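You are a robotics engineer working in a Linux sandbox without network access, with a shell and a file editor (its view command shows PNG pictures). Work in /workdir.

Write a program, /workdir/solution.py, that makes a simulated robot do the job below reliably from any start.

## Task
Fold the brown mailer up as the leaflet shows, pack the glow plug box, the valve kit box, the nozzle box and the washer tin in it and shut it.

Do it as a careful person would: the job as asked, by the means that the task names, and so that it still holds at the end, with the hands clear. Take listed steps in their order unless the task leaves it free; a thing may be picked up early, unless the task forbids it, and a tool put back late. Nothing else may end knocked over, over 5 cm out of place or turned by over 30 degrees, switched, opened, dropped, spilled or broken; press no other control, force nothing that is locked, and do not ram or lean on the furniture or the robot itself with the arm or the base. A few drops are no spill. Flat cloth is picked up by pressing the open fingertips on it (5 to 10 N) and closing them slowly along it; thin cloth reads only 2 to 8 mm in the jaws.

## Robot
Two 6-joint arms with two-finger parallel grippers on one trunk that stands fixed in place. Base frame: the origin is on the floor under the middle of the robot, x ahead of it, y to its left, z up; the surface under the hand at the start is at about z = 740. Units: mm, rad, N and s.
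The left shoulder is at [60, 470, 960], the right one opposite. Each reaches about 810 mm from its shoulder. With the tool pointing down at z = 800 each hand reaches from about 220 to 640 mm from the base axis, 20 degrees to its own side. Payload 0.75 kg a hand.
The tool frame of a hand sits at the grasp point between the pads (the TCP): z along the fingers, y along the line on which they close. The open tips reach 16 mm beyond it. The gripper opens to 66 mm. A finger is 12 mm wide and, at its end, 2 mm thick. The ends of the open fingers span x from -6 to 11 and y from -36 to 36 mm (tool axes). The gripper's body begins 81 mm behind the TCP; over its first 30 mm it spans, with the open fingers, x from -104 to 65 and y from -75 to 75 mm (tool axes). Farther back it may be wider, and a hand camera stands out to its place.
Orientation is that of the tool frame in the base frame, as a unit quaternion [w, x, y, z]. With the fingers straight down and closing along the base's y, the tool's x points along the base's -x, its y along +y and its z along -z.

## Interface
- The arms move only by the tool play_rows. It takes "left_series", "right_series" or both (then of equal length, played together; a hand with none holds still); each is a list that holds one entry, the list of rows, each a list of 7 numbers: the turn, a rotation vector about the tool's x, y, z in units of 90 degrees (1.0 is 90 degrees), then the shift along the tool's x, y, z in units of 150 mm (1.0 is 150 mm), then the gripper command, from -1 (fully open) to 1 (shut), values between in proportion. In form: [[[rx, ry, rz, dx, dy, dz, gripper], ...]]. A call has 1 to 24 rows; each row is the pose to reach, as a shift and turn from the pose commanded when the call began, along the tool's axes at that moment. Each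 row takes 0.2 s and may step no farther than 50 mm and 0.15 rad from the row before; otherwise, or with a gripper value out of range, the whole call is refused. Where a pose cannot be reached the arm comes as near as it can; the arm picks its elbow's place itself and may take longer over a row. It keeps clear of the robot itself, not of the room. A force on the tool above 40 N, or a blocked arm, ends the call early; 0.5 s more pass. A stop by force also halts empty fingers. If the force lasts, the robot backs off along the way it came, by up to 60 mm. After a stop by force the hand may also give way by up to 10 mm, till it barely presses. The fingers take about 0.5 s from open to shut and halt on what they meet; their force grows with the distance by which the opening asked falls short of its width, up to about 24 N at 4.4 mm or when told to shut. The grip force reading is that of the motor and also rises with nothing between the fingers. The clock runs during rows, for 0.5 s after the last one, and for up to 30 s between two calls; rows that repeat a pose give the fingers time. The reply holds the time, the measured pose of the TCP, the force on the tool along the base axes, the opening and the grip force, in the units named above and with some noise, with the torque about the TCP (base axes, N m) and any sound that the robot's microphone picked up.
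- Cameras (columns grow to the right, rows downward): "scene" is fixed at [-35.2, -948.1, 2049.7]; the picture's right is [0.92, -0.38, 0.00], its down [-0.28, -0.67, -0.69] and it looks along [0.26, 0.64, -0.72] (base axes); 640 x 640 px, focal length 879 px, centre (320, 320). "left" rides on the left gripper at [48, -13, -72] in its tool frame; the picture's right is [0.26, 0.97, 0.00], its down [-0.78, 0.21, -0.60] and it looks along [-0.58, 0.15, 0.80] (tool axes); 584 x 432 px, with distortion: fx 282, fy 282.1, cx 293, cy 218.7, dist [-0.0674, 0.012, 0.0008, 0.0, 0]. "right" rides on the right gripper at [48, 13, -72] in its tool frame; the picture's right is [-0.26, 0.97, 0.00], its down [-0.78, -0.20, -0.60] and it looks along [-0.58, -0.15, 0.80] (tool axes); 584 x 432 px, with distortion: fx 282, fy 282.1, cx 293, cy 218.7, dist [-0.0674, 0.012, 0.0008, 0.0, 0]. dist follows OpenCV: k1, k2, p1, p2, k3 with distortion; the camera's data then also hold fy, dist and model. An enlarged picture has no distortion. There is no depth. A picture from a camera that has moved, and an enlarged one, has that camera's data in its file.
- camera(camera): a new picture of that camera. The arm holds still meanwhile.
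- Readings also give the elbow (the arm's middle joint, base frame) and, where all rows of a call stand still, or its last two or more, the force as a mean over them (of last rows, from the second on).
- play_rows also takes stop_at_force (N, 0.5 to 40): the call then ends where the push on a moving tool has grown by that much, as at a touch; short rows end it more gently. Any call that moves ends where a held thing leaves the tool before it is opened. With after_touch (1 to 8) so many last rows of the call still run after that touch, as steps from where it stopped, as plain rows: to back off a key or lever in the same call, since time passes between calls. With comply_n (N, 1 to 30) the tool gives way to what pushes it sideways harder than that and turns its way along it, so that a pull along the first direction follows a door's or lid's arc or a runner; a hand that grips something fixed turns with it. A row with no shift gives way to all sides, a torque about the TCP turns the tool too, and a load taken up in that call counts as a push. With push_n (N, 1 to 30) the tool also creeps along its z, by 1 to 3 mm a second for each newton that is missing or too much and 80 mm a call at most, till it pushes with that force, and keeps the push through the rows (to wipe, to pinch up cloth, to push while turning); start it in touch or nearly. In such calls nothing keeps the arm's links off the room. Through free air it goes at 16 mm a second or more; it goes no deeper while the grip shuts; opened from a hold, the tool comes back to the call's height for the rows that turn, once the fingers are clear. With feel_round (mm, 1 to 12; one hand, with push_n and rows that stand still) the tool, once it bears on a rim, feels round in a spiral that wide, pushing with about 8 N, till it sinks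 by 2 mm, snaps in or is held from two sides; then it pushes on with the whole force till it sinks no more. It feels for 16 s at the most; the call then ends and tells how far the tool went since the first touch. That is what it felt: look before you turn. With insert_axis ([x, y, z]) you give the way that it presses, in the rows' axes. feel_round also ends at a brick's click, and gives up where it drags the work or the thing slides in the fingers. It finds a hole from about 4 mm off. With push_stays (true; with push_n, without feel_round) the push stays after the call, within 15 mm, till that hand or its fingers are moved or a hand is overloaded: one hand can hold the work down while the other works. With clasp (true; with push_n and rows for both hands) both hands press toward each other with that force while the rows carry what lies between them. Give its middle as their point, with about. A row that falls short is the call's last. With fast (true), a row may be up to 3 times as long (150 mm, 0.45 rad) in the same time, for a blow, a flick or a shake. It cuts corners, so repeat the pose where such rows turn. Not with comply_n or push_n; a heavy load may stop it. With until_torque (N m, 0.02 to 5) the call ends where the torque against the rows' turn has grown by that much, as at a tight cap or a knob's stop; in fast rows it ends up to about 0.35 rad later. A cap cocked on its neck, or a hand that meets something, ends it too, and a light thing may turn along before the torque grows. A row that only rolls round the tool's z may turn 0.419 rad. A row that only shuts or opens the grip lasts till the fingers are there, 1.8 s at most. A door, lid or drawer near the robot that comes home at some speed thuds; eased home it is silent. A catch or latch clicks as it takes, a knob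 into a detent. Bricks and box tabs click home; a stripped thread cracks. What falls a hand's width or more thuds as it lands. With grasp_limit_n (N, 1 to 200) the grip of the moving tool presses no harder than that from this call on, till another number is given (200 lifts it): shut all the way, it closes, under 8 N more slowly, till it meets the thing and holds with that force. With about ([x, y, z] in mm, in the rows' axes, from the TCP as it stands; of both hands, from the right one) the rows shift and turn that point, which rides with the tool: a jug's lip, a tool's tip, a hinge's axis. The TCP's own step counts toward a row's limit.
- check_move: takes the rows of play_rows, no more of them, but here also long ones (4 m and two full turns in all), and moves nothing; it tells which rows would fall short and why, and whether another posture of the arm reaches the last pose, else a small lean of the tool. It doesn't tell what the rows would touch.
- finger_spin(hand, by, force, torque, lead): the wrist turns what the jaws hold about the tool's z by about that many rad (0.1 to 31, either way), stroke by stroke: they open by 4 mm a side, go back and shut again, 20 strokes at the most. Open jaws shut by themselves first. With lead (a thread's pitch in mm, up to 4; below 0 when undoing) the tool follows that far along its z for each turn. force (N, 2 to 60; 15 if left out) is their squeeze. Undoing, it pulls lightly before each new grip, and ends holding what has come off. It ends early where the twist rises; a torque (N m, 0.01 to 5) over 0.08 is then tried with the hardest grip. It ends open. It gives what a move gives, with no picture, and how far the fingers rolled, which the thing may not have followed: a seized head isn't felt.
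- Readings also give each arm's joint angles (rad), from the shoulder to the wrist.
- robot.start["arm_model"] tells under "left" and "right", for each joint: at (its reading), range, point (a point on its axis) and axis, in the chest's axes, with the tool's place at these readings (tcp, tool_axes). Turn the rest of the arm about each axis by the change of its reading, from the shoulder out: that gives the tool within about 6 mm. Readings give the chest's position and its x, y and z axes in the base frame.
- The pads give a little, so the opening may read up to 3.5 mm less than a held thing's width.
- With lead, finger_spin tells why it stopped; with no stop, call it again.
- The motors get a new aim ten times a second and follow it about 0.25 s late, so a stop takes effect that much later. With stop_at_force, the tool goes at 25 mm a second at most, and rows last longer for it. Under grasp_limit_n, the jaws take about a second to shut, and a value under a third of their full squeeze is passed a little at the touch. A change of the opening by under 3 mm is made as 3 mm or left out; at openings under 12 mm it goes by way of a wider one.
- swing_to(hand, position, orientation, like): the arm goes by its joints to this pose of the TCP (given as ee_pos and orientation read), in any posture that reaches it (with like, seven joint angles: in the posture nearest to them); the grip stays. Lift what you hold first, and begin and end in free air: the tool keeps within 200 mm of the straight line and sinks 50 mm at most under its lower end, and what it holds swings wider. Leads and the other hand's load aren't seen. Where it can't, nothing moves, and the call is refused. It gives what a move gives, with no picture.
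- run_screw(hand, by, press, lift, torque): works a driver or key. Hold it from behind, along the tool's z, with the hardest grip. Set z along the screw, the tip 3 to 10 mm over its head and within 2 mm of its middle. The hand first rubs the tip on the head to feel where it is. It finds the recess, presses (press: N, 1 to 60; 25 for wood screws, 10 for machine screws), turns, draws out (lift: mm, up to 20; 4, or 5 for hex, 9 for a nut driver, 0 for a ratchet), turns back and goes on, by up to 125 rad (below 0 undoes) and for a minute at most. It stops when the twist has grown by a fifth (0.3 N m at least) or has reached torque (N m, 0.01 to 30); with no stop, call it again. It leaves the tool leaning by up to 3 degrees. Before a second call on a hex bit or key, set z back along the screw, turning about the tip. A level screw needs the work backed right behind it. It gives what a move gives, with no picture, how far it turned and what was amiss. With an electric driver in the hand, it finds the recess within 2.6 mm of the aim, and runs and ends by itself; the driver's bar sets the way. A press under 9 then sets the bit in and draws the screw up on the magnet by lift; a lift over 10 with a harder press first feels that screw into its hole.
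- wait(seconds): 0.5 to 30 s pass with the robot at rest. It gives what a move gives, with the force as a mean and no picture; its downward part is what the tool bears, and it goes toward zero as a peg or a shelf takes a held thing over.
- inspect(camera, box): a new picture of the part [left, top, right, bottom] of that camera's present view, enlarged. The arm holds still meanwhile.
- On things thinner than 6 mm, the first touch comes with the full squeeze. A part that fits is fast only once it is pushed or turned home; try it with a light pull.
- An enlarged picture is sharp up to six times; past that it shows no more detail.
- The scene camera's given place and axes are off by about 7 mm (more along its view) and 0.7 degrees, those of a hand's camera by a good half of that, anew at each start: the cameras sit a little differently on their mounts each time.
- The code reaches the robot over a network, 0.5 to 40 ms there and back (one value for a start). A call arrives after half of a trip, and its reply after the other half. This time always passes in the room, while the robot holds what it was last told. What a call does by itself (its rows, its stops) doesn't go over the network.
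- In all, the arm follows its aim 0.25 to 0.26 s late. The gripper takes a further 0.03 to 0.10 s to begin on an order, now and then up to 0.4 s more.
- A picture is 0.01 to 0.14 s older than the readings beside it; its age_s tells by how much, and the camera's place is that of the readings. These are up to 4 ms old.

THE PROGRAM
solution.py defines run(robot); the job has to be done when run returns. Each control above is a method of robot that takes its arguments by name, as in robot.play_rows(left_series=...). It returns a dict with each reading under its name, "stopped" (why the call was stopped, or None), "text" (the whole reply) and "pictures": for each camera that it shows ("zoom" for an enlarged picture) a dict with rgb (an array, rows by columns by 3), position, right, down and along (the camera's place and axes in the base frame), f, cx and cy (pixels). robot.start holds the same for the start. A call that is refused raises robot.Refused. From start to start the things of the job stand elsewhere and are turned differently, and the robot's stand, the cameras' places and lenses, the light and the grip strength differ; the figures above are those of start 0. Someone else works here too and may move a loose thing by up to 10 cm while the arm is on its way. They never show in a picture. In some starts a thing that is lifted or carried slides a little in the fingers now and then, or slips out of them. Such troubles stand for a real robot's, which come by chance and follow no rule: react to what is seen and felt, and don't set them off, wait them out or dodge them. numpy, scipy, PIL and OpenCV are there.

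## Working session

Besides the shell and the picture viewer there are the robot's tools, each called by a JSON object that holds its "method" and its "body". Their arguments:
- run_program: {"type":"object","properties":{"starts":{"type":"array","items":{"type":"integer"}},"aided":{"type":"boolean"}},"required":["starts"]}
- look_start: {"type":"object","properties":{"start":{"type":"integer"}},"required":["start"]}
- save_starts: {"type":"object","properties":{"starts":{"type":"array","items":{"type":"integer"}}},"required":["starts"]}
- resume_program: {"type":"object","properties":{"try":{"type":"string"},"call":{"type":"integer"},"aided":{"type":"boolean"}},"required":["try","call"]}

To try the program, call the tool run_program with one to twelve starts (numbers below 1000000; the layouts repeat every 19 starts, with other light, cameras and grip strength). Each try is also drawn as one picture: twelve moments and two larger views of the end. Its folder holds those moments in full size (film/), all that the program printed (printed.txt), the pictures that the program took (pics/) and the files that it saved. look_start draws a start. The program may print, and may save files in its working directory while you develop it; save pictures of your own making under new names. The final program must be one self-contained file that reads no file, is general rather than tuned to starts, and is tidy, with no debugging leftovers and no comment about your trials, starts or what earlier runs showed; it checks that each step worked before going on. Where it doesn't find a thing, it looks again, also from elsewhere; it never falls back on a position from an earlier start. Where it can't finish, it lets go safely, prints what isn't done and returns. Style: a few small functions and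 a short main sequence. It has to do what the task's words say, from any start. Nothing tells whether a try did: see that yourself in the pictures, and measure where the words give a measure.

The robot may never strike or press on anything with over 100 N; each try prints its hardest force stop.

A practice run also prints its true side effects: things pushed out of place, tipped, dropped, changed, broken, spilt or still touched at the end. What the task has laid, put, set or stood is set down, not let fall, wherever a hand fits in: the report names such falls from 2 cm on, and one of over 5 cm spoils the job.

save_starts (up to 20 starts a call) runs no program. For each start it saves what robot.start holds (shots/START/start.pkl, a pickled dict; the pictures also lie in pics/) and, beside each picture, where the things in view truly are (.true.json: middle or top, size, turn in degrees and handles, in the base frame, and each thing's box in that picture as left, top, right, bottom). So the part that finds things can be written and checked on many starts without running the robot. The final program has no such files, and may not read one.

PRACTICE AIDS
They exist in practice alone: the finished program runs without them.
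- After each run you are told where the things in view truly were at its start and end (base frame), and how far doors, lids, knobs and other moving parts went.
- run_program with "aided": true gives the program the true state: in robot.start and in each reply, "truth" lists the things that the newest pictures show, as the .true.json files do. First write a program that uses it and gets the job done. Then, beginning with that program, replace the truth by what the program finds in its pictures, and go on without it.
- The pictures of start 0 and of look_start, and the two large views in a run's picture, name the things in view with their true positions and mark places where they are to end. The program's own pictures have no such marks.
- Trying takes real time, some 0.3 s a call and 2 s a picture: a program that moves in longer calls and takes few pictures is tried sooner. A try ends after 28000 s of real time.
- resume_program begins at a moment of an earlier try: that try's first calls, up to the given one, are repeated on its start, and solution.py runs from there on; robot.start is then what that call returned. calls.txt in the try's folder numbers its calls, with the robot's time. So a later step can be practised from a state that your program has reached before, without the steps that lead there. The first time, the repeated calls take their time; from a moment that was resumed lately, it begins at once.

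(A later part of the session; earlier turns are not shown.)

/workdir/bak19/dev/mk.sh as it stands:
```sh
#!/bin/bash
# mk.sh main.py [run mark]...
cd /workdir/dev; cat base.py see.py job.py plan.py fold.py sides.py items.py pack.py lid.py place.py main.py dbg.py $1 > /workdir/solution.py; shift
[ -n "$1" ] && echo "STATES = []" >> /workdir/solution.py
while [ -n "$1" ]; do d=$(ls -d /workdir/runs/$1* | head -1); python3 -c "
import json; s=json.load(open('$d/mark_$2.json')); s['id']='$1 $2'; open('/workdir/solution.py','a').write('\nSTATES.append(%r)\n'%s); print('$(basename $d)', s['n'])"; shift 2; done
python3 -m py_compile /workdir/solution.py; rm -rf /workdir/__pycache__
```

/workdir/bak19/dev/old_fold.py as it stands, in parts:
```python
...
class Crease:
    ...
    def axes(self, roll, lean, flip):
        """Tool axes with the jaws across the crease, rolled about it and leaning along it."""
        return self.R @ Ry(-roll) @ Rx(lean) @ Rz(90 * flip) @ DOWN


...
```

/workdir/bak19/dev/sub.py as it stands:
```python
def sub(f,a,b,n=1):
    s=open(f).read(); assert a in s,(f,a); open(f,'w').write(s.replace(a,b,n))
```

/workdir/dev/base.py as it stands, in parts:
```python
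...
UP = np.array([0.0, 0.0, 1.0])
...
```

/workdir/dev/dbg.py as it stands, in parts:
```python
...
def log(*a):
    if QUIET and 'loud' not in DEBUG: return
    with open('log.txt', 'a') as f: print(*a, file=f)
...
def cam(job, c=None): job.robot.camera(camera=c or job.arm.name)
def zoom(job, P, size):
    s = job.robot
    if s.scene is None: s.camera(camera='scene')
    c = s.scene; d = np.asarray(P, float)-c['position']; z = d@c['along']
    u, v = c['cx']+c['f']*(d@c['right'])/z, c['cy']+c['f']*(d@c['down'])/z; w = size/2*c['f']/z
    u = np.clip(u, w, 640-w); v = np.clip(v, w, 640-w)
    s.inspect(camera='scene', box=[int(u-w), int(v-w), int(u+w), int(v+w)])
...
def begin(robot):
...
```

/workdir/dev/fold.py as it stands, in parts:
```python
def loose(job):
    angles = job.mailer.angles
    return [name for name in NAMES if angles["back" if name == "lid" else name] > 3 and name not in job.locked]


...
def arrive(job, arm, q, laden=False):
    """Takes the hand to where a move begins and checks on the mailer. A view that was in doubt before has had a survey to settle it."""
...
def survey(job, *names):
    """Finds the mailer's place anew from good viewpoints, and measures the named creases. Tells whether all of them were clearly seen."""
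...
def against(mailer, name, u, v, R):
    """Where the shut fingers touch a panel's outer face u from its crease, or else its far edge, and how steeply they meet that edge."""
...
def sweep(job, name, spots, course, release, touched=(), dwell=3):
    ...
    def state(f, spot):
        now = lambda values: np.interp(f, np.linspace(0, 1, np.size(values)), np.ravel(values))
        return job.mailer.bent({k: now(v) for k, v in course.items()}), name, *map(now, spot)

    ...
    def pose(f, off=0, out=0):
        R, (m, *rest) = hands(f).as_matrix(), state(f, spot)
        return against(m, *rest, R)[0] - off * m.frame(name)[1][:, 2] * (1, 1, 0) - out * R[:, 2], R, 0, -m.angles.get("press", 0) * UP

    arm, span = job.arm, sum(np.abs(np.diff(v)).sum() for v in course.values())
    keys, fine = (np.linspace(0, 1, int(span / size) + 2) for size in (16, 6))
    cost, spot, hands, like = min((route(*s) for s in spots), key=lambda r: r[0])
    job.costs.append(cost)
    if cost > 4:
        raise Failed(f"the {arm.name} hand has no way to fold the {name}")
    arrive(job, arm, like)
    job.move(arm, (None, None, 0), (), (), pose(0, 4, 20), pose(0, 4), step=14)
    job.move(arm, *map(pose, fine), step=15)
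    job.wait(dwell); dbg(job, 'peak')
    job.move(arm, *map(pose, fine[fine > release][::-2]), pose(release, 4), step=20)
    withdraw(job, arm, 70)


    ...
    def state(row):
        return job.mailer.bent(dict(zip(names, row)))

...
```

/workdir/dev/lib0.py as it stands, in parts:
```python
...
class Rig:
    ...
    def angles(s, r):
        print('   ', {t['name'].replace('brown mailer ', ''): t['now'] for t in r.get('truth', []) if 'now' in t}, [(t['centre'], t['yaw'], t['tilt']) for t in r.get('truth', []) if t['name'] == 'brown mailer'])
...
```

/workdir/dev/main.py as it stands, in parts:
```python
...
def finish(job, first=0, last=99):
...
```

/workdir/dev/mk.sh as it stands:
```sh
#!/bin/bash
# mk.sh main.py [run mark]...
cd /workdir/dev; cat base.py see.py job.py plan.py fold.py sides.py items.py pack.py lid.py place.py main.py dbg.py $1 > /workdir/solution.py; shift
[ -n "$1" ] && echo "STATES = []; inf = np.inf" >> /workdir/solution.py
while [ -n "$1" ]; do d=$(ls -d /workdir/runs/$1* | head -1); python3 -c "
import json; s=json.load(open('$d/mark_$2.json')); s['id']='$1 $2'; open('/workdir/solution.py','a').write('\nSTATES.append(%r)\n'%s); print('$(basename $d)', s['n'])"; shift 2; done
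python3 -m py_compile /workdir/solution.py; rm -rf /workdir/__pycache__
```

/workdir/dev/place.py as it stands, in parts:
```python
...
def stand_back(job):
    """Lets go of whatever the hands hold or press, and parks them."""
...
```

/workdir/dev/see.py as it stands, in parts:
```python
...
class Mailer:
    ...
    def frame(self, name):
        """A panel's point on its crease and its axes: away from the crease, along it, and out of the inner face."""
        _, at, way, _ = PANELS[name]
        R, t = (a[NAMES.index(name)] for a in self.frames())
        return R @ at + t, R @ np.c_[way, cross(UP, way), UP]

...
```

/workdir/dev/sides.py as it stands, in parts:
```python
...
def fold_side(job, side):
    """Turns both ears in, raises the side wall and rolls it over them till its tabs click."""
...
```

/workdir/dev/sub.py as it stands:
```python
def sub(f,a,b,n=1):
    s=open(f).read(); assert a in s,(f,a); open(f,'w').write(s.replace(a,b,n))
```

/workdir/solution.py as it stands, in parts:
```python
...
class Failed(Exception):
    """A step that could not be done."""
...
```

View /workdir/pics/m.png

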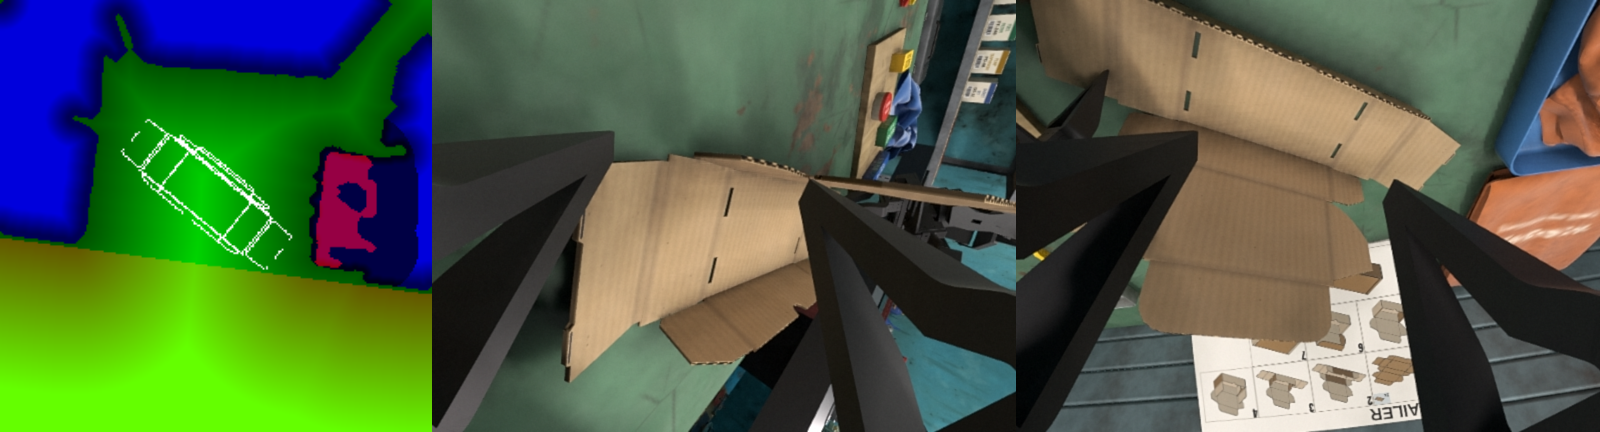

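```bash
cd /workdir/dev; python3 - <<'E'
from sub import sub
sub('fold.py','''        return against(m, *rest, R)[0] - off * m.frame(name)[1][:, 2] * (1, 1, 0) - out * R[:, 2], R, 0, -m.angles.get("press", 0) * UP
''','''        (p, steep), axes = against(m, *rest, R), m.frame(name)[1]
        return p - 9 * max(0, steep - 1.15) * axes[:, 0] - off * axes[:, 2] * (1, 1, 0) - out * R[:, 2], R, 0, np.zeros(3)
''')
E
grep -n '"press"' *.py | grep -v "^m[0-9]\|old_" | head -3
cat > m27.py <<'E'
def run(robot):
    job = begin(robot); job.robot.limit = 1e9
    try:
        try: fold_side(job, 'L')
        except Failed as e: log('FAILED', e); stand_back(job); survey(job, *loose(job)); finish(job, 6)
        else: finish(job, 7)
    except RuntimeError as e:
        if 'overtime' not in str(e): raise
    cam(job, 'scene'); zoom(job, job.mailer.p, 500)
E
./mk.sh m27.py 111_start138 275
```

```text
111_start138 275
```

{"method": "resume_program", "body": {"try": "111_start138", "call": 275, "aided": true}}

```text
start 138: the program ran to its end; ended at 2380 s after 652 calls; force stops 0; side effects: none; picture: runs/117_start138/film.png
truly, at the start (base frame, mm): brown mailer middle [372.0, 10.0, 741.0], turned -89.0 degrees; glow plug box middle [288.0, -296.0, 762.0], turned 87.0 degrees; brown mailer inside top [376.0, 10.0, 743.0], turned -89.0 degrees; valve kit box middle [348.0, -333.0, 761.0], turned 87.0 degrees; nozzle box middle [462.0, -354.0, 762.0], turned 81.0 degrees; washer tin middle [422.0, -269.0, 761.0], turned 84.0 degrees; brown mailer front wall middle [290.0, 8.0, 741.0], turned to 0.0 degrees (shut 90.0, open 0.0); brown mailer right front ear middle [293.0, -105.0, 741.0], turned to -0.0 degrees (shut 90.0, open 0.0); brown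 mailer right outer wall middle [375.0, -113.0, 741.0], turned to -0.0 degrees (shut 90.0, open 0.0); spares board middle [379.0, -306.0, 746.0], turned 84.0 degrees; brown mailer right wall top middle [375.0, -145.0, 741.0], turned to 0.0 degrees (shut 90.0, open 0.0); brown mailer left front ear middle [289.0, 122.0, 741.0], turned to -0.0 degrees (shut 90.0, open 0.0); blue cloth middle [291.0, -491.0, 758.0], its own corners [[414.0, -477.0, 751.0], [360.0, -548.0, 741.0], [197.0, -462.0, 741.0], [310.0, -402.0, 748.0]], 26% lying open; brown mailer right inner wall middle [376.0, -177.0, 741.0], turned to 0.0 degrees (shut 90.0, open 0.0); brown mailer back wall middle [456.0, 11.0, 741.0], turned to -0.0 degrees (shut 90.0, open 0.0); brown mailer left outer wall middle [370.0, 132.0, 741.0], turned to -0.0 degrees (shut 90.0, open 0.0)
truly, at the end (base frame, mm): blue cloth middle [291.0, -491.0, 758.0], its own corners [[414.0, -477.0, 751.0], [360.0, -548.0, 741.0], [197.0, -462.0, 741.0], [310.0, -402.0, 748.0]], 26% lying open; orange t-shirt middle [455.0, 443.0, 783.0], its own corners (two of the hem, then the upper outer ends) [[337.0, 459.0, 749.0], [496.0, 454.0, 745.0], [342.0, 341.0, 756.0], [389.0, 533.0, 749.0]], the middle of its top edge [573.0, 355.0, 746.0], 14% lying open; brown mailer right wall top middle [352.0, 252.0, 800.0], turned to 83.5 degrees (shut 90.0, open 0.0); spares board middle [379.0, -306.0, 746.0], turned 84.0 degrees; laundry tray middle [461.0, 434.0, 762.0], turned -98.0 degrees; brown mailer right outer wall middle [351.0, 255.0, 771.0], turned to 89.6 degrees (shut 90.0, open 0.0); brown mailer right inner wall middle [353.0, 248.0, 772.0], turned to 95.7 degrees (shut 90.0, open 0.0); brown mailer lid middle [373.0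, 164.0, 797.0], turned to 91.2 degrees (shut 90.0, open 0.0); yellow peg middle [561.0, -439.0, 746.0], turned -3.0 degrees; brown mailer back wall middle [322.0, 151.0, 771.0], turned to 91.3 degrees (shut 90.0, open 0.0); red peg middle [568.0, -390.0, 746.0], turned -12.0 degrees; brown mailer front wall middle [426.0, 177.0, 770.0], turned to 89.1 degrees (shut 90.0, open 0.0); brown mailer tuck flap middle [423.0, 177.0, 769.0], turned to 88.4 degrees (shut 90.0, open 0.0); brown mailer left wall top middle [395.0, 77.0, 799.0], turned to 94.1 degrees (shut 90.0, open 0.0)
truly, parts that move: brown mailer front wall turns from 90 (shut) to 0 (open) degrees: 0 at the start, 0 to 138 on the way, 89.1 at the end; brown mailer right front ear turns from 90 (shut) to 0 (open) degrees: -0 at the start, -4.5 to 165.4 on the way, 89.5 at the end; brown mailer right outer wall turns from 90 (shut) to 0 (open) degrees: -0 at the start, -1.2 to 90.6 on the way, 89.6 at the end; brown mailer right wall top turns from 90 (shut) to 0 (open) degrees: 0 at the start, -2 to 98.2 on the way, 83.5 at the end; brown mailer left front ear turns from 90 (shut) to 0 (open) degrees: -0 at the start, -4.5 to 151 on the way, 89.5 at the end; brown mailer right inner wall turns from 90 (shut) to 0 (open) degrees: 0 at the start, 0 to 99.4 on the way, 95.7 at the end; brown mailer back wall turns from 90 (shut) to 0 (open) degrees: -0 at the start, -0 to 144 on the way, 91.3 at the end; brown mailer left outer wall turns from 90 (shut) to 0 (open) degrees: -0 at the start, -5 to 90.5 on the way, 89.5 at the end
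```

```bash
cd /workdir/runs; grep "== mark\|FAILED\|ajar\|gauge back earL\|bent [3-9]\|^here" 117_start138/log.txt | cut -c1-150 | head -60; cat 117_start138/printed.txt
```

```text
gauge back earL 71 6.0 0.7
gauge back earL 69 4 0.7
gauge back earL 69 6.0 0.7
gauge back earL 27 4 0.7
gauge back earL 65 6.0 3.0
gauge back earL 62 4 3.0
gauge back earL 11 5.9 3.0
gauge back earL 2 0.9 3.0
gauge back earL 88 6.0 4.1
gauge back earL 68 6.0 4.1
gauge back earL 34 4 4.1
gauge back earL 68 6.0 4.1
gauge back earL 88 6.0 4.1
gauge back earL 88 6.0 4.1
gauge back earL 88 6.0 4.1
gauge back earL 35 6.0 4.1
gauge back earL 88 6.0 4.2
gauge back earL 68 6.0 4.2
gauge back earL 88 6.0 4.2
gauge back earL 88 6.0 4.2
FAILED the back earL panel does not stay folded
gauge back earL 88 6.0 4.2
gauge back earL 77 4 4.1
gauge back earL 42 4 4.1
here [422.4  23.1 740. ] -40 3.1516638082859845 [1.1 1.8 0.6 0.5 3.7 0.1 2.3 1.2] []
gauge back earL 88 6.0 4.1
gauge back earL 88 6.0 4.1
gauge back earL 28 6.0 4.1
gauge back earL 7 4 4.1
gauge back earL 89 6.0 4.1
gauge back earL 69 6.0 4.1
gauge back earL 69 6.0 4.1
gauge back earL 3 0.8 4.1
gauge back earL 89 0.8 90.6
bent 3.6
== mark s6 490 1296.7
here [428.4  23.3 740. ] -40 inf [] [Failed('the left hand has no way to get there'), 1]
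here [394.1  37.5 740. ] -10 0.6371939944346554 [0.7 0.9 1.1] [Failed('the left hand has no way to get there'), 1]
== mark s7 535 1404.1
here [397.3  34.8 740. ] -10 inf [] [Failed('the right hand has no way to get there'), 1]
here [381.9  16.6 740. ] 159 2.300805137715989 [0.2 2.8 2.2 1.4 0.7 1.6 1.7 0.9] [Failed('the left hand has no way to get there'), 1]
bent 3.6
== mark s8 705 1839.0
here [388.7   8.  740. ] 159 inf [] [Failed('the left hand has no way to get there'), 1]
here [362.2 112.2 740. ] -165 1.5756218011478853 [0.4 0.5 1.6] [Failed('the left hand has no way to get there'), 1]
== mark s9 755 1950.9
== mark s10 763 1969.3
here [355.3 112.8 740. ] -167 3.1629978660621303 [0.1 1.5 0.  1.1 0.  2.8 0.1 2.5 0.9 0.  0.5] [Failed('the left hand has no way to get there'), 1]
here [387.2 161.1 740. ] -165 0.5633105911912217 [0.2 0.3 0.1 0.5 0.1 0.3 0.2 1.  1.1 0.  0.5] [Failed('the left hand has no way to get there'), 1]
== mark s11 880 2259.3
== mark s12 884 2270.9
here [386.2 160.9 740. ] -167 -0.5 [] [Failed('the left hand has no way to get there'), 1]
== mark s13 884 2270.9
here [386.2 160.9 740. ] -167 -0.5 [] [Failed('the left hand has no way to get there'), 1]
== mark s14 884 2270.9
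here [386.2 160.9 740. ] -167 0.6043556598221964 [1.1 0.  0.5] [Failed('the left hand has no way to get there'), 1]
ajar []
== mark s15 923 2373.0
```

```bash
cd /workdir/runs; awk '/gauge back earL 89 0.8/{exit} /^thread/{print substr($0,1,200); c=9} c>0&&(/^look/||/#/){print} {c--}' 117_start138/log.txt
```

```text
thread 22.58 [(2.9, 50, 119, 9), (7.1, 40, 139, -6), (4.2, 40, 139, 9), (1.7, 40, 139, 9), (1.3, 40, 139, 9), (1.0, 40, 139, 9), (0.6, 40, 139, 24), (0.3, 40, 139, 24), (0.2, 40, 139, 24), (0.2, 40, 1
   #279 LIW=24 LBE=-4
look 0.66 68 [2.3 0.7 1.6] 0.1
   #282 LBE=1
look 0.45 79 [ 0.9 -1.2 -1.3] -0.0
thread 24.32 [(3.8, 50, 119, 24), (7.7, 40, 139, 9), (4.1, 40, 139, 9), (1.7, 40, 139, 9), (1.3, 40, 139, 9), (1.0, 40, 139, 9), (0.8, 40, 139, 9), (0.4, 40, 139, 24), (0.2, 40, 139, 24), (0.2, 40, 13
look 0.84 107 [ 2.1 -1.5  3.9] -0.6
   #299 LBE=3
look 0.52 121 [-0.5 -4.3 -3.3] -0.1
look 0.52 120 [-0.4 -4.3 -3.3] -0.1
thread 22.18 [(2.9, 50, 119, 9), (6.7, 40, 139, -6), (4.1, 40, 139, 9), (1.7, 40, 139, 9), (1.3, 40, 139, 9), (1.0, 40, 139, 9), (0.6, 40, 139, 24), (0.3, 40, 139, 24), (0.2, 40, 139, 24), (0.2, 40, 1
look 0.9 95 [1.9 0.7 2.2] 0.3
look 0.52 147 [-1.3 -0.1 -2.6] -0.1
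look 0.53 148 [-1.3 -0.1 -2.6] -0.1
look 0.52 146 [-1.4 -0.1 -2.6] -0.1
thread 4.83 [(0.6, 40, 139, -6), (0.9, 40, 139, -6), (0.6, 40, 139, -6), (0.3, 40, 139, 9), (0.2, 40, 139, 24), (0.2, 40, 139, 24), (0.2, 40, 139, 24), (0.4, 40, 139, 24), (1.0, 40, 139, 24)]
look 0.52 73 [1.3 0.2 0. ] 0.0
look 0.65 160 [-1.8  0.4 -0.1] -0.0
look 0.65 160 [-1.8  0.4 -0.1] -0.0
thread 24.0 [(4.1, 50, 119, -6), (7.1, 40, 139, -6), (4.2, 40, 139, -6), (1.7, 40, 139, -6), (1.3, 40, 139, -6), (1.0, 40, 139, -6), (0.6, 40, 139, -6), (0.4, 40, 139, -6), (0.2, 40, 139, 9), (0.2, 40
look 0.57 78 [-0.8  0.2 -1.6] -0.0
look 0.52 148 [-1.3  0.2 -1.3] 0.0
look 0.52 148 [-1.3  0.2 -1.3] 0.0
look 0.52 148 [-1.3  0.2 -1.3] 0.0
thread 23.35 [(3.1, 50, 120, 9), (7.5, 40, 140, 9), (4.4, 40, 140, 9), (1.8, 40, 140, 9), (1.3, 40, 140, 9), (1.0, 40, 140, 9), (0.7, 40, 140, -6), (0.4, 40, 140, -6), (0.2, 40, 140, 9), (0.2, 40, 140
look 0.79 82 [2.  3.6 3.4] 0.1
   #390 LBE=5
look 0.71 181 [-0.5 -1.7 -4.4] 0.2
look 0.68 171 [-0.5 -2.1 -3.3] 0.2
thread 23.92 [(3.8, 50, 119, 24), (7.4, 40, 139, 9), (4.1, 40, 139, 9), (1.7, 40, 139, 9), (1.3, 40, 139, 9), (1.0, 40, 139, -6), (0.6, 40, 139, -6), (0.4, 40, 139, -6), (0.2, 40, 139, -6), (0.2, 40, 
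look 0.82 103 [ 2.4 -1.5  3.3] -0.5
look 0.66 173 [-0.6 -2.6 -3.9] 0.2
look 0.66 171 [-0.6 -2.6 -3.8] 0.2
thread 24.25 [(4.2, 40, 120, -35), (7.5, 40, 140, -20), (4.3, 40, 140, -5), (1.7, 40, 140, -5), (1.3, 40, 140, -5), (1.0, 40, 140, -5), (0.6, 40, 140, -5), (0.4, 40, 140, -5), (0.2, 40, 140, 10), (0.2
look 0.9 94 [ 2.1 -0.7 -0.7] 0.1
   #425 LBE=3
   #426 BW=77 LBE=112
   #427 LBE=158
   #429 LBE=91
```

```bash
cd /workdir/dev; python3 - <<'E'
from sub import sub
sub('fold.py','''p - 9 * max(0, steep - 1.15) * axes[:, 0] - off''','''p - bite * np.sin(steep) * axes[:, 0] - off''')
sub('fold.py','''        raise Failed(f"the {arm.name} hand has no way to fold the {name}")
    arrive(job, arm, like)
''','''        raise Failed(f"the {arm.name} hand has no way to fold the {name}")
    # Fingers that meet the edge almost square would slide past it, so they reach farther in.
    bite = np.clip(12 * (against(*state(0, spot), hands(0).as_matrix())[1] - 1.35), 0, 5.5)
    arrive(job, arm, like)
''')
E
python3 tidy.py; python3 lint.py /workdir/solution.py; grep -n "log(\|dbg(\|mark(\|overlay\|FAKE\|QUIET" /workdir/solution.py; awk '/^def twist/,/^def roll_over/' /workdir/solution.py; awk '/^def check_lid/,/^def footprint/' /workdir/solution.py; OMP_NUM_THREADS=1 timeout 400 python3 fake.py 0 2>&1 | tail -8
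```

```text
unused globals {'dots', 'run'}
unused in press_lid {'name'}
unused in wait {'seconds'}
attrs never read set() methods set()
['Refused', 'camera', 'play_rows', 'start', 'swing_to', 'wait']
328:        self.red = np.clip(np.log(self.rgb[..., 0] / self.rgb[..., 1]), -0.2, 0.25)
647:            (r, g, b), free = np.log(sample(view.rgb, uv) / card + 1e-3).transpose(2, 0, 1), sample(view.free, uv) > 0.99
881:        doubt = np.log(np.diag(np.linalg.inv(J @ J.T / 16 + np.eye(len(J)))) + 0.015)
def twist(job, name, grips, course, touched=(), dwell=1.5):
    """Grips a panel by its faces and takes the creases along a course. Grips are (cost, u, v, slant in the panel's plane)."""
    def pose(angles, u, v, slant, flip, gap=0, out=0):
        p, R = first.bent(angles).frame(name)
        axes = R @ Rz(slant) @ Ry(-90) @ Rz(90 * flip)
        return p + R @ vec(u, v, 0) - out * axes[:, 2], axes, gap

    def astride(out, u, v, *rest):
        R, (p, axes) = pose(states[0], u, v, *rest)[1], first.frame(name)
        spread = (width(name) - u) * axes[:, 0] @ R[:, 1]
        p, gap = p + axes @ vec(u, v, 0) + R @ vec(0, spread / 2, out * (u - width(name) - 25)), abs(spread) + 26
        return p + max(0, TABLE + 1 - placed(jaws(gap), p, R)[:, 2].min()) * UP, R, gap

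    def build(*grip):
        return [astride(1.3, *grip), astride(0, *grip)] + [pose(s, *grip) for s in states], [first.bent(s) for s in [{}, {}] + states]

    def follow(part):
        if arm.opening < 0.8:
            raise Failed(f"the {name} panel is not in the grip")
        job.move(arm, *[pose(s, *grip) for s in part], step=10)
        job.mailer = first.bent(part[:4][-1])

    arm, first, states, fine = job.arm, job.mailer, steps(course, 28), steps({k: v[:-1] for k, v in course.items()}, 6)
    grip, like = choose(job, arm, build, [(*g, flip) for g in grips for flip in (1, -1)], [name, *touched])
    arrive(job, arm, like)
    first = job.mailer
    job.move(arm, astride(1, *grip), astride(0, *grip), step=12)
    while True:
        job.move(arm, pose(states[0], *grip, 16), step=5, rest=1)
        job.move(arm, pose(states[0], *grip), rest=3, grasp_limit_n=200)
        follow(fine[:8])
        if grip[0] > -6 or arm.opening < 3.8:
            break
        # Fingertips that reach across the crease are prised apart by it, so they take a shallower grip.
        job.move(arm, pose(states[0], *grip), pose(states[0], *grip, 16), step=10, rest=1)
        grip[0] += 2.6
    for k in range(8, len(fine), 8):
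        follow(fine[k:k + 8])
    job.wait(dwell)
    job.move(arm, *[pose(s, *grip) for s in steps({k: v[-2:] for k, v in course.items()}, 9)], pose(states[-1], *grip, 30), rest=2)
    job.mailer = first.bent(states[-1])
    withdraw(job, arm, 100 - grip[0])


def against(mailer, name, u, v, R):
    """Where the shut fingers touch a panel's outer face u from its crease, or else its far edge, and how steeply they meet that edge."""
    (p, axes), far = mailer.frame(name), width(name)
    x, y, z = np.moveaxis(axes.T @ R, -1, 0)
    ahead = cross(vec(0, 1, 0), z) / (np.hypot(z[..., :1], z[..., 2:]) + 1e-6)
    half = lambda way, k: abs((x * way).sum(-1, keepdims=True)) * (5 + 0.3 * k) + abs((y * way).sum(-1, keepdims=True)) * (2.4 + 0.4 * k)
    tip, flank = (half(ahead, k) * ahead - k * z for k in (0, far - u))
    steep = np.arctan2((flank - tip)[..., 2:], (flank - tip)[..., :1]).clip(0)
    local = np.where(steep > 0, vec(far, 0, 0) - flank * (1, 0, 1), (u - tip) * (1, 0, 0) - half(UP, 0) * UP)
    return p + (local + vec(0, v, -1.5)) @ axes.T, steep[..., 0]


def sweep(job, name, spots, course, release, touched=(), dwell=3):
    """Pushes a panel's outer face along a course with the shut fingers, and eases it back to the share release of the way.

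    Spots are (cost, u, v); like the creases' angles, u and v may be lists of values along the way."""
    def state(f, spot):
        now = lambda values: np.interp(f, np.linspace(0, 1, np.size(values)), np.ravel(values))
        return job.mailer.bent({k: now(v) for k, v in course.items()}), name, *map(now, spot)

    def stage(m, *spot, out=0):
        p, steep = against(m, *spot, HANDS)
        lifting = (1.4 - np.radians(m.angles[name]) - steep).clip(0) * (name == "front")
        rubbing = (0.5 - off_fingers(p, HANDS, 0, cloud(m, [name, *touched]))).clip(0)
        return p - out * HANDS[..., 2], steep + 8 * (steep - 1.25).clip(0) + 8 * lifting + rubbing / 2, min(out, 66), m

    def route(own, *spot):
        cost, hands, like = thread(job, arm, [stage(*state(0, spot), out=70)] + [stage(*state(f, spot)) for f in keys], [name, *touched])
        return own + cost, spot, Slerp(keys, Rotation.from_matrix(hands[1:])), like

    def pose(f, off=0, out=0):
        R, (m, *rest) = hands(f).as_matrix(), state(f, spot)
        (p, steep), axes = against(m, *rest, R), m.frame(name)[1]
        return p - bite * np.sin(steep) * axes[:, 0] - off * axes[:, 2] * (1, 1, 0) - out * R[:, 2], R, 0, np.zeros(3)

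    arm, span = job.arm, sum(np.abs(np.diff(v)).sum() for v in course.values())
    keys, fine = (np.linspace(0, 1, int(span / size) + 2) for size in (16, 6))
    cost, spot, hands, like = min((route(*s) for s in spots), key=lambda r: r[0])
    job.costs.append(cost)
    if cost > 4:
        raise Failed(f"the {arm.name} hand has no way to fold the {name}")
    # Fingers that meet the edge almost square would slide past it, so they reach farther in.
    bite = np.clip(12 * (against(*state(0, spot), hands(0).as_matrix())[1] - 1.35), 0, 5.5)
    arrive(job, arm, like)
    job.move(arm, (None, None, 0), (), (), pose(0, 4, 20), pose(0, 4), step=14)
    job.move(arm, *map(pose, fine), step=15)
    job.wait(dwell)
    job.move(arm, *map(pose, fine[fine > release][::-2]), pose(release, 4), step=20)
    withdraw(job, arm, 70)


def roll_over(job, side):
def check_lid(job):
    """An open box has much the outline of a shut one, so the table must also show wherever a lid that is ajar would stand."""
    ajar, eyes = list(range(0, 61, 6)) * job.real, []
    with suppress(Failed):
        survey(job, "lid")
        while ajar and job.mailer.angles["lid"] >= 64 and len(eyes) < 4:
            if eyes:
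                vantage(job, job.arm, ["lid"], eyes)
            view = job.picture(job.arm)
            bare = cv2.erode((view.red < 0.03) * view.free, np.ones((9, 9)))
            ajar = [lid for lid in ajar if sample(bare, view.project(cloud(job.mailer.bent({"lid": lid}), ["lid"]))).sum() < 8]
            eyes.append(view.p)
    if ajar:
        job.mailer.angles.update(flap=75, lid=np.median(ajar) if job.mailer.angles["lid"] >= 64 else job.mailer.angles["lid"])
        raise Failed("the flap did not go in behind the front wall")


def press_lid(job, name):
    bear(job, job.arm, (-36, 0, 60), 20, 15, UPRIGHT, NAMES)
    let_go(job, job.arm)
    return 90


def shut(job):
    unhold(job)
    park(job, job.right)
    if job.mailer.angles["lid"] < 64:
        survey(job, "flap", "lid")
        until(job, "flap", 55, fold_flap)
        tuck(job)
    check_lid(job)
    until(job, "lid", 87, press_lid)


# ---- Moving the mailer to where the hands can work ----

def footprint(mailer):
Could not find the things (attempt 1 of 4): the glow plug box was not found
Could not find the things (attempt 2 of 4): the glow plug box was not found
Could not find the things (attempt 3 of 4): the glow plug box was not found
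Could not find the things (attempt 4 of 4): the glow plug box was not found
Not done: find the things, pack the things, check the wings, refold the left wing, refold the right wing, shut the lid
ok 0 527 calls 116 pics 1246 s
```

```bash
mkdir -p /workdir/bak20; cp /workdir/solution.py /workdir/bak20/solution_118.py; mkdir -p /workdir/bak20/dev; cd /workdir/dev; cp base.py see.py job.py plan.py fold.py sides.py items.py pack.py lid.py place.py main.py /workdir/bak20/dev/; head -20 /workdir/solution.py; tail -22 /workdir/solution.py
```

```text
"""Folds the flat mailer, packs four things into it and shuts it.

A model of the blank, with an angle for each crease, is fitted to the hand cameras' pictures: first to learn the arms' errors, later to
check each fold. The left hand folds while the right one holds. Each stage is rehearsed in thought, and the mailer is slid to a better
place if the hands could not do it where it lies. The sequence is STAGES, at the end. Units: mm, N and, unless noted, degrees.
The mailer's axes: x from the front wall toward the lid, y to its left side ("L"), z up.
"""

import re
from contextlib import suppress
from copy import copy
from itertools import count, product

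import cv2
import numpy as np
from scipy import ndimage
from scipy.optimize import least_squares
from scipy.spatial.distance import cdist
from scipy.spatial.transform import Rotation, Slerp

    for k in range(TRIES):
        try:
            if k and job.bench:
                stand_back(job)
                survey(job, *loose(job))
            if wish and arrange(job, stage, wish):
                arrange(job, stage, wish)
            stage[0](job, *stage[1:])
            return True
        except (Failed, job.robot.Refused) as why:
            print(f"Could not {task} (attempt {k + 1} of {TRIES}): {why}")
    return False


def run(robot):
    job = Job(robot)
    for k, stage in enumerate(STAGES):
        if not attempt(job, *stage):
            print("Not done:", ", ".join(task for task, *_ in STAGES[k:]))
            break
    if job.bench:
        attempt(job, "take the hands clear", (stand_back,), None)
```

{"method": "run_program", "body": {"starts": [157,158,159,160,161,162,163,164,165,166,167,168]}}

```text
start 157: the program ran to its end; ended at 1860 s after 769 calls; force stops 0; side effects: none; picture: runs/118_start157/film.png
truly, at the start (base frame, mm): brown mailer middle [372.0, 10.0, 741.0], turned -89.0 degrees; glow plug box middle [288.0, -296.0, 762.0], turned 87.0 degrees; brown mailer inside top [376.0, 10.0, 743.0], turned -89.0 degrees; valve kit box middle [348.0, -333.0, 761.0], turned 87.0 degrees; nozzle box middle [462.0, -354.0, 762.0], turned 81.0 degrees; washer tin middle [422.0, -269.0, 761.0], turned 84.0 degrees; spares board middle [379.0, -306.0, 746.0], turned 84.0 degrees; blue cloth middle [291.0, -491.0, 758.0], its own corners [[414.0, -477.0, 751.0], [360.0, -548.0, 741.0], [197.0, -462.0, 741.0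], [310.0, -402.0, 748.0]], 26% lying open; brown mailer front wall middle [290.0, 8.0, 741.0], turned to 0.0 degrees (shut 90.0, open 0.0); brown mailer right inner wall middle [376.0, -177.0, 741.0], turned to 0.0 degrees (shut 90.0, open 0.0); brown mailer left front ear middle [289.0, 122.0, 741.0], turned to -0.0 degrees (shut 90.0, open 0.0); red peg middle [568.0, -390.0, 746.0], turned -12.0 degrees; brown mailer right front ear middle [293.0, -105.0, 741.0], turned to -0.0 degrees (shut 90.0, open 0.0); yellow peg middle [561.0, -439.0, 746.0], turned -3.0 degrees; brown mailer right wall top middle [375.0, -145.0, 741.0], turned to 0.0 degrees (shut 90.0, open 0.0); brown mailer left outer wall middle [370.0, 132.0, 741.0], turned to -0.0 degrees (shut 90.0, open 0.0)
truly, at the end (base frame, mm): blue cloth middle [291.0, -491.0, 758.0], its own corners [[414.0, -477.0, 751.0], [360.0, -548.0, 741.0], [197.0, -462.0, 741.0], [310.0, -402.0, 748.0]], 26% lying open; orange t-shirt middle [455.0, 443.0, 783.0], its own corners (two of the hem, then the upper outer ends) [[337.0, 459.0, 749.0], [496.0, 454.0, 745.0], [342.0, 341.0, 756.0], [389.0, 533.0, 749.0]], the middle of its top edge [573.0, 355.0, 746.0], 14% lying open; brown mailer left wall top middle [355.0, 256.0, 799.0], turned to 93.9 degrees (shut 90.0, open 0.0); spares board middle [379.0, -306.0, 746.0], turned 84.0 degrees; brown mailer left outer wall middle [355.0, 259.0, 771.0], turned to 89.5 degrees (shut 90.0, open 0.0); laundry tray middle [461.0, 434.0, 762.0], turned -98.0 degrees; brown mailer left inner wall middle [356.0, 252.0, 771.0], turned to 85.4 degrees (shut 90.0, open 0.0); brown mailer lid middle [376.0, 168.0, 797.0], turned to 91.2 degrees (shut 90.0, open 0.0); brown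 mailer front wall middle [323.0, 155.0, 770.0], turned to 89.1 degrees (shut 90.0, open 0.0); yellow peg middle [561.0, -439.0, 746.0], turned -3.0 degrees; brown mailer back wall middle [428.0, 180.0, 771.0], turned to 91.3 degrees (shut 90.0, open 0.0); red peg middle [568.0, -390.0, 746.0], turned -12.0 degrees; brown mailer right wall top middle [396.0, 80.0, 799.0], turned to 92.5 degrees (shut 90.0, open 0.0)
truly, parts that move: brown mailer front wall turns from 90 (shut) to 0 (open) degrees: 0 at the start, 0 to 140.5 on the way, 89.1 at the end; brown mailer right inner wall turns from 90 (shut) to 0 (open) degrees: 0 at the start, 0 to 93.7 on the way, 86.8 at the end; brown mailer left front ear turns from 90 (shut) to 0 (open) degrees: -0 at the start, -8.4 to 159 on the way, 89.5 at the end; brown mailer right front ear turns from 90 (shut) to 0 (open) degrees: -0 at the start, -8.4 to 165.6 on the way, 89.5 at the end; brown mailer right wall top turns from 90 (shut) to 0 (open) degrees: 0 at the start, -1.5 to 98.3 on the way, 92.5 at the end; brown mailer left outer wall turns from 90 (shut) to 0 (open) degrees: -0 at the start, -4.9 to 90.5 on the way, 89.5 at the end; brown mailer right outer wall turns from 90 (shut) to 0 (open) degrees: -0 at the start, -0.1 to 90.6 on the way, 89.5 at the end; brown mailer left inner wall turns from 90 (shut) to 0 (open) degrees: 0 at the start, 0 to 101.6 on the way, 85.4 at the end

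start 158: the program ran to its end; ended at 1685 s after 745 calls; force stops 0; side effects: none; picture: runs/118_start158/film.png
truly, at the start (base frame, mm): brown mailer middle [377.0, 210.0, 741.0], turned -71.0 degrees; glow plug box middle [332.0, -144.0, 762.0], turned 107.0 degrees; brown mailer inside top [381.0, 211.0, 743.0], turned -71.0 degrees; valve kit box middle [402.0, -158.0, 761.0], turned 107.0 degrees; nozzle box middle [516.0, -138.0, 762.0], turned 101.0 degrees; washer tin middle [449.0, -72.0, 761.0], turned 104.0 degrees; spares board middle [422.0, -122.0, 746.0], turned 104.0 degrees; brown mailer front wall middle [299.0, 182.0, 741.0], turned to 0.0 degrees (shut 90.0, open 0.0); brown mailer right front ear middle [337.0, 75.0, 741.0], turned to -0.0 degrees (shut 90.0, open 0.0); blue cloth middle [396.0, -353.0, 758.0], its own corners [[512.0, -309.0, 751.0], [477.0, -391.0, 741.0], [298.0, -347.0, 741.0], [393.0, -262.0, 748.0]], 26% lying open; brown mailer right outer wall middle [417.0, 94.0, 741.0], turned to -0.0 degrees (shut 90.0, open 0.0); brown mailer right wall top middle [428.0, 63.0, 741.0], turned to 0.0 degrees (shut 90.0, open 0.0); brown mailer right inner wall middle [438.0, 33.0, 741.0], turned to 0.0 degrees (shut 90.0, open 0.0); brown mailer left front ear middle [263.0, 290.0, 741.0], turned to -0.0 degrees (shut 90.0, open 0.0); brown mailer left outer wall middle [337.0, 325.0, 741.0], turned to -0.0 degrees (shut 90.0, open 0.0); brown mailer right back ear middle [491.0, 129.0, 741.0], turned to 0.0 degrees (shut 90.0, open 0.0)
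truly, at the end (base frame, mm): brown mailer middle [362.0, 213.0, 741.0], turned 105.0 degrees; brown mailer right wall top middle [339.0, 301.0, 800.0], turned to 82.6 degrees (shut 90.0, open 0.0); orange t-shirt middle [329.0, 593.0, 783.0], its own corners (two of the hem, then the upper outer ends) [[211.0, 580.0, 749.0], [366.0, 613.0, 745.0], [244.0, 467.0, 756.0], [243.0, 665.0, 749.0]], the middle of its top edge [465.0, 536.0, 746.0], 14% lying open; brown mailer right outer wall middle [338.0, 304.0, 771.0], turned to 89.6 degrees (shut 90.0, open 0.0); brown mailer right lid wing middle [341.0, 291.0, 776.0], turned to 94.8 degrees (shut 90.0, open 0.0); brown mailer right inner wall middle [340.0, 297.0, 772.0], turned to 96.6 degrees (shut 90.0, open 0.0); blue cloth middle [396.0, -353.0, 758.0], its own corners [[512.0, -309.0, 751.0], [477.0, -391.0, 741.0], [298.0, -347.0, 741.0], [393.0, -262.0, 748.0]], 26% lying open; laundry tray middle [337.0, 586.0, 762.0], turned -84.0 degrees; brown mailer lid middle [361.0, 213.0, 797.0], turned to 91.2 degrees (shut 90.0, open 0.0); brown mailer back wall middle [310.0, 200.0, 771.0], turned to 91.3 degrees (shut 90.0, open 0.0); brown mailer front wall middle [414.0, 227.0, 770.0], turned to 89.1 degrees (shut 90.0, open 0.0); brown mailer left wall top middle [384.0, 126.0, 799.0], turned to 94.2 degrees (shut 90.0, open 0.0); brown mailer left inner wall middle [383.0, 130.0, 771.0], turned to 85.1 degrees (shut 90.0, open 0.0); brown mailer left outer wall middle [385.0, 123.0, 771.0], turned to 89.5 degrees (shut 90.0, open 0.0); spares board middle [422.0, -122.0, 746.0], turned 104.0 degrees
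truly, parts that move: brown mailer front wall turns from 90 (shut) to 0 (open) degrees: 0 at the start, 0 to 140 on the way, 89.1 at the end; brown mailer right front ear turns from 90 (shut) to 0 (open) degrees: -0 at the start, -7.5 to 167.8 on the way, 89.5 at the end; brown mailer right outer wall turns from 90 (shut) to 0 (open) degrees: -0 at the start, -0.6 to 90.5 on the way, 89.6 at the end; brown mailer right wall top turns from 90 (shut) to 0 (open) degrees: 0 at the start, -0.4 to 97.7 on the way, 82.6 at the end; brown mailer right inner wall turns from 90 (shut) to 0 (open) degrees: 0 at the start, 0 to 100.2 on the way, 96.6 at the end; brown mailer left front ear turns from 90 (shut) to 0 (open) degrees: -0 at the start, -7.5 to 155.8 on the way, 89.5 at the end; brown mailer left outer wall turns from 90 (shut) to 0 (open) degrees: -0 at the start, -0.1 to 90.5 on the way, 89.5 at the end; brown mailer right back ear turns from 90 (shut) to 0 (open) degrees: 0 at the start, -7.3 to 159.8 on the way, 89.5 at the end

start 159: the program ran to its end; ended at 1312 s after 516 calls; force stops 0; side effects: none; picture: runs/118_start159/film.png
truly, at the start (base frame, mm): brown mailer middle [441.0, 225.0, 741.0], turned -52.0 degrees; glow plug box middle [612.0, -115.0, 762.0], turned -76.0 degrees; brown mailer inside top [444.0, 227.0, 743.0], turned -52.0 degrees; valve kit box middle [543.0, -98.0, 761.0], turned -76.0 degrees; nozzle box middle [428.0, -113.0, 762.0], turned -82.0 degrees; washer tin middle [492.0, -181.0, 761.0], turned -79.0 degrees; blue cloth middle [500.0, -338.0, 758.0], its own corners [[609.0, -280.0, 751.0], [585.0, -366.0, 741.0], [403.0, -345.0, 741.0], [485.0, -249.0, 748.0]], 26% lying open; brown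 mailer left outer wall middle [365.0, 321.0, 741.0], turned to -0.0 degrees (shut 90.0, open 0.0); brown mailer front wall middle [376.0, 174.0, 741.0], turned to 0.0 degrees (shut 90.0, open 0.0); brown mailer back wall middle [506.0, 276.0, 741.0], turned to -0.0 degrees (shut 90.0, open 0.0); brown mailer left front ear middle [307.0, 264.0, 741.0], turned to -0.0 degrees (shut 90.0, open 0.0); brown mailer left back ear middle [435.0, 364.0, 741.0], turned to 0.0 degrees (shut 90.0, open 0.0); brown mailer left wall top middle [346.0, 347.0, 741.0], turned to 0.0 degrees (shut 90.0, open 0.0); brown mailer left inner wall middle [326.0, 372.0, 741.0], turned to 0.0 degrees (shut 90.0, open 0.0); brown mailer right outer wall middle [516.0, 128.0, 741.0], turned to -0.0 degrees (shut 90.0, open 0.0); brown mailer right front ear middle [447.0, 85.0, 741.0], turned to -0.0 degrees (shut 90.0, open 0.0)
truly, at the end (base frame, mm): brown mailer middle [383.0, 165.0, 742.0], turned 78.0 degrees; glow plug box middle [612.0, -115.0, 762.0], turned -76.0 degrees; brown mailer inside top [379.0, 166.0, 743.0], turned 78.0 degrees; valve kit box middle [543.0, -98.0, 761.0], turned -76.0 degrees; nozzle box middle [428.0, -113.0, 762.0], turned -82.0 degrees; washer tin middle [492.0, -181.0, 761.0], turned -79.0 degrees; brown mailer right lid wing middle [378.0, 249.0, 847.0], turned to 94.5 degrees (shut 90.0, open 0.0); orange t-shirt middle [312.0, 591.0, 783.0], its own corners (two of the hem, then the upper outer ends) [[197.0, 563.0, 749.0], [346.0, 616.0, 745.0], [244.0, 455.0, 756.0], [218.0, 651.0, 749.0]], the middle of its top edge [454.0, 552.0, 746.0], 14% lying open; brown mailer tuck flap middle [355.0, 171.0, 927.0], turned to -0.9 degrees (shut 90.0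, open 0.0); brown mailer right wall top middle [402.0, 253.0, 800.0], turned to 82.7 degrees (shut 90.0, open 0.0); laundry tray middle [321.0, 585.0, 762.0], turned -76.0 degrees; brown mailer lid middle [340.0, 175.0, 851.0], turned to 11.7 degrees (shut 90.0, open 0.0); brown mailer right outer wall middle [403.0, 257.0, 771.0], turned to 89.6 degrees (shut 90.0, open 0.0); brown mailer right inner wall middle [402.0, 250.0, 772.0], turned to 96.6 degrees (shut 90.0, open 0.0); blue cloth middle [500.0, -338.0, 758.0], its own corners [[609.0, -280.0, 751.0], [585.0, -366.0, 741.0], [403.0, -345.0, 741.0], [485.0, -249.0, 748.0]], 26% lying open; brown mailer right front ear middle [432.0, 247.0, 769.0], turned to 89.5 degrees (shut 90.0, open 0.0)
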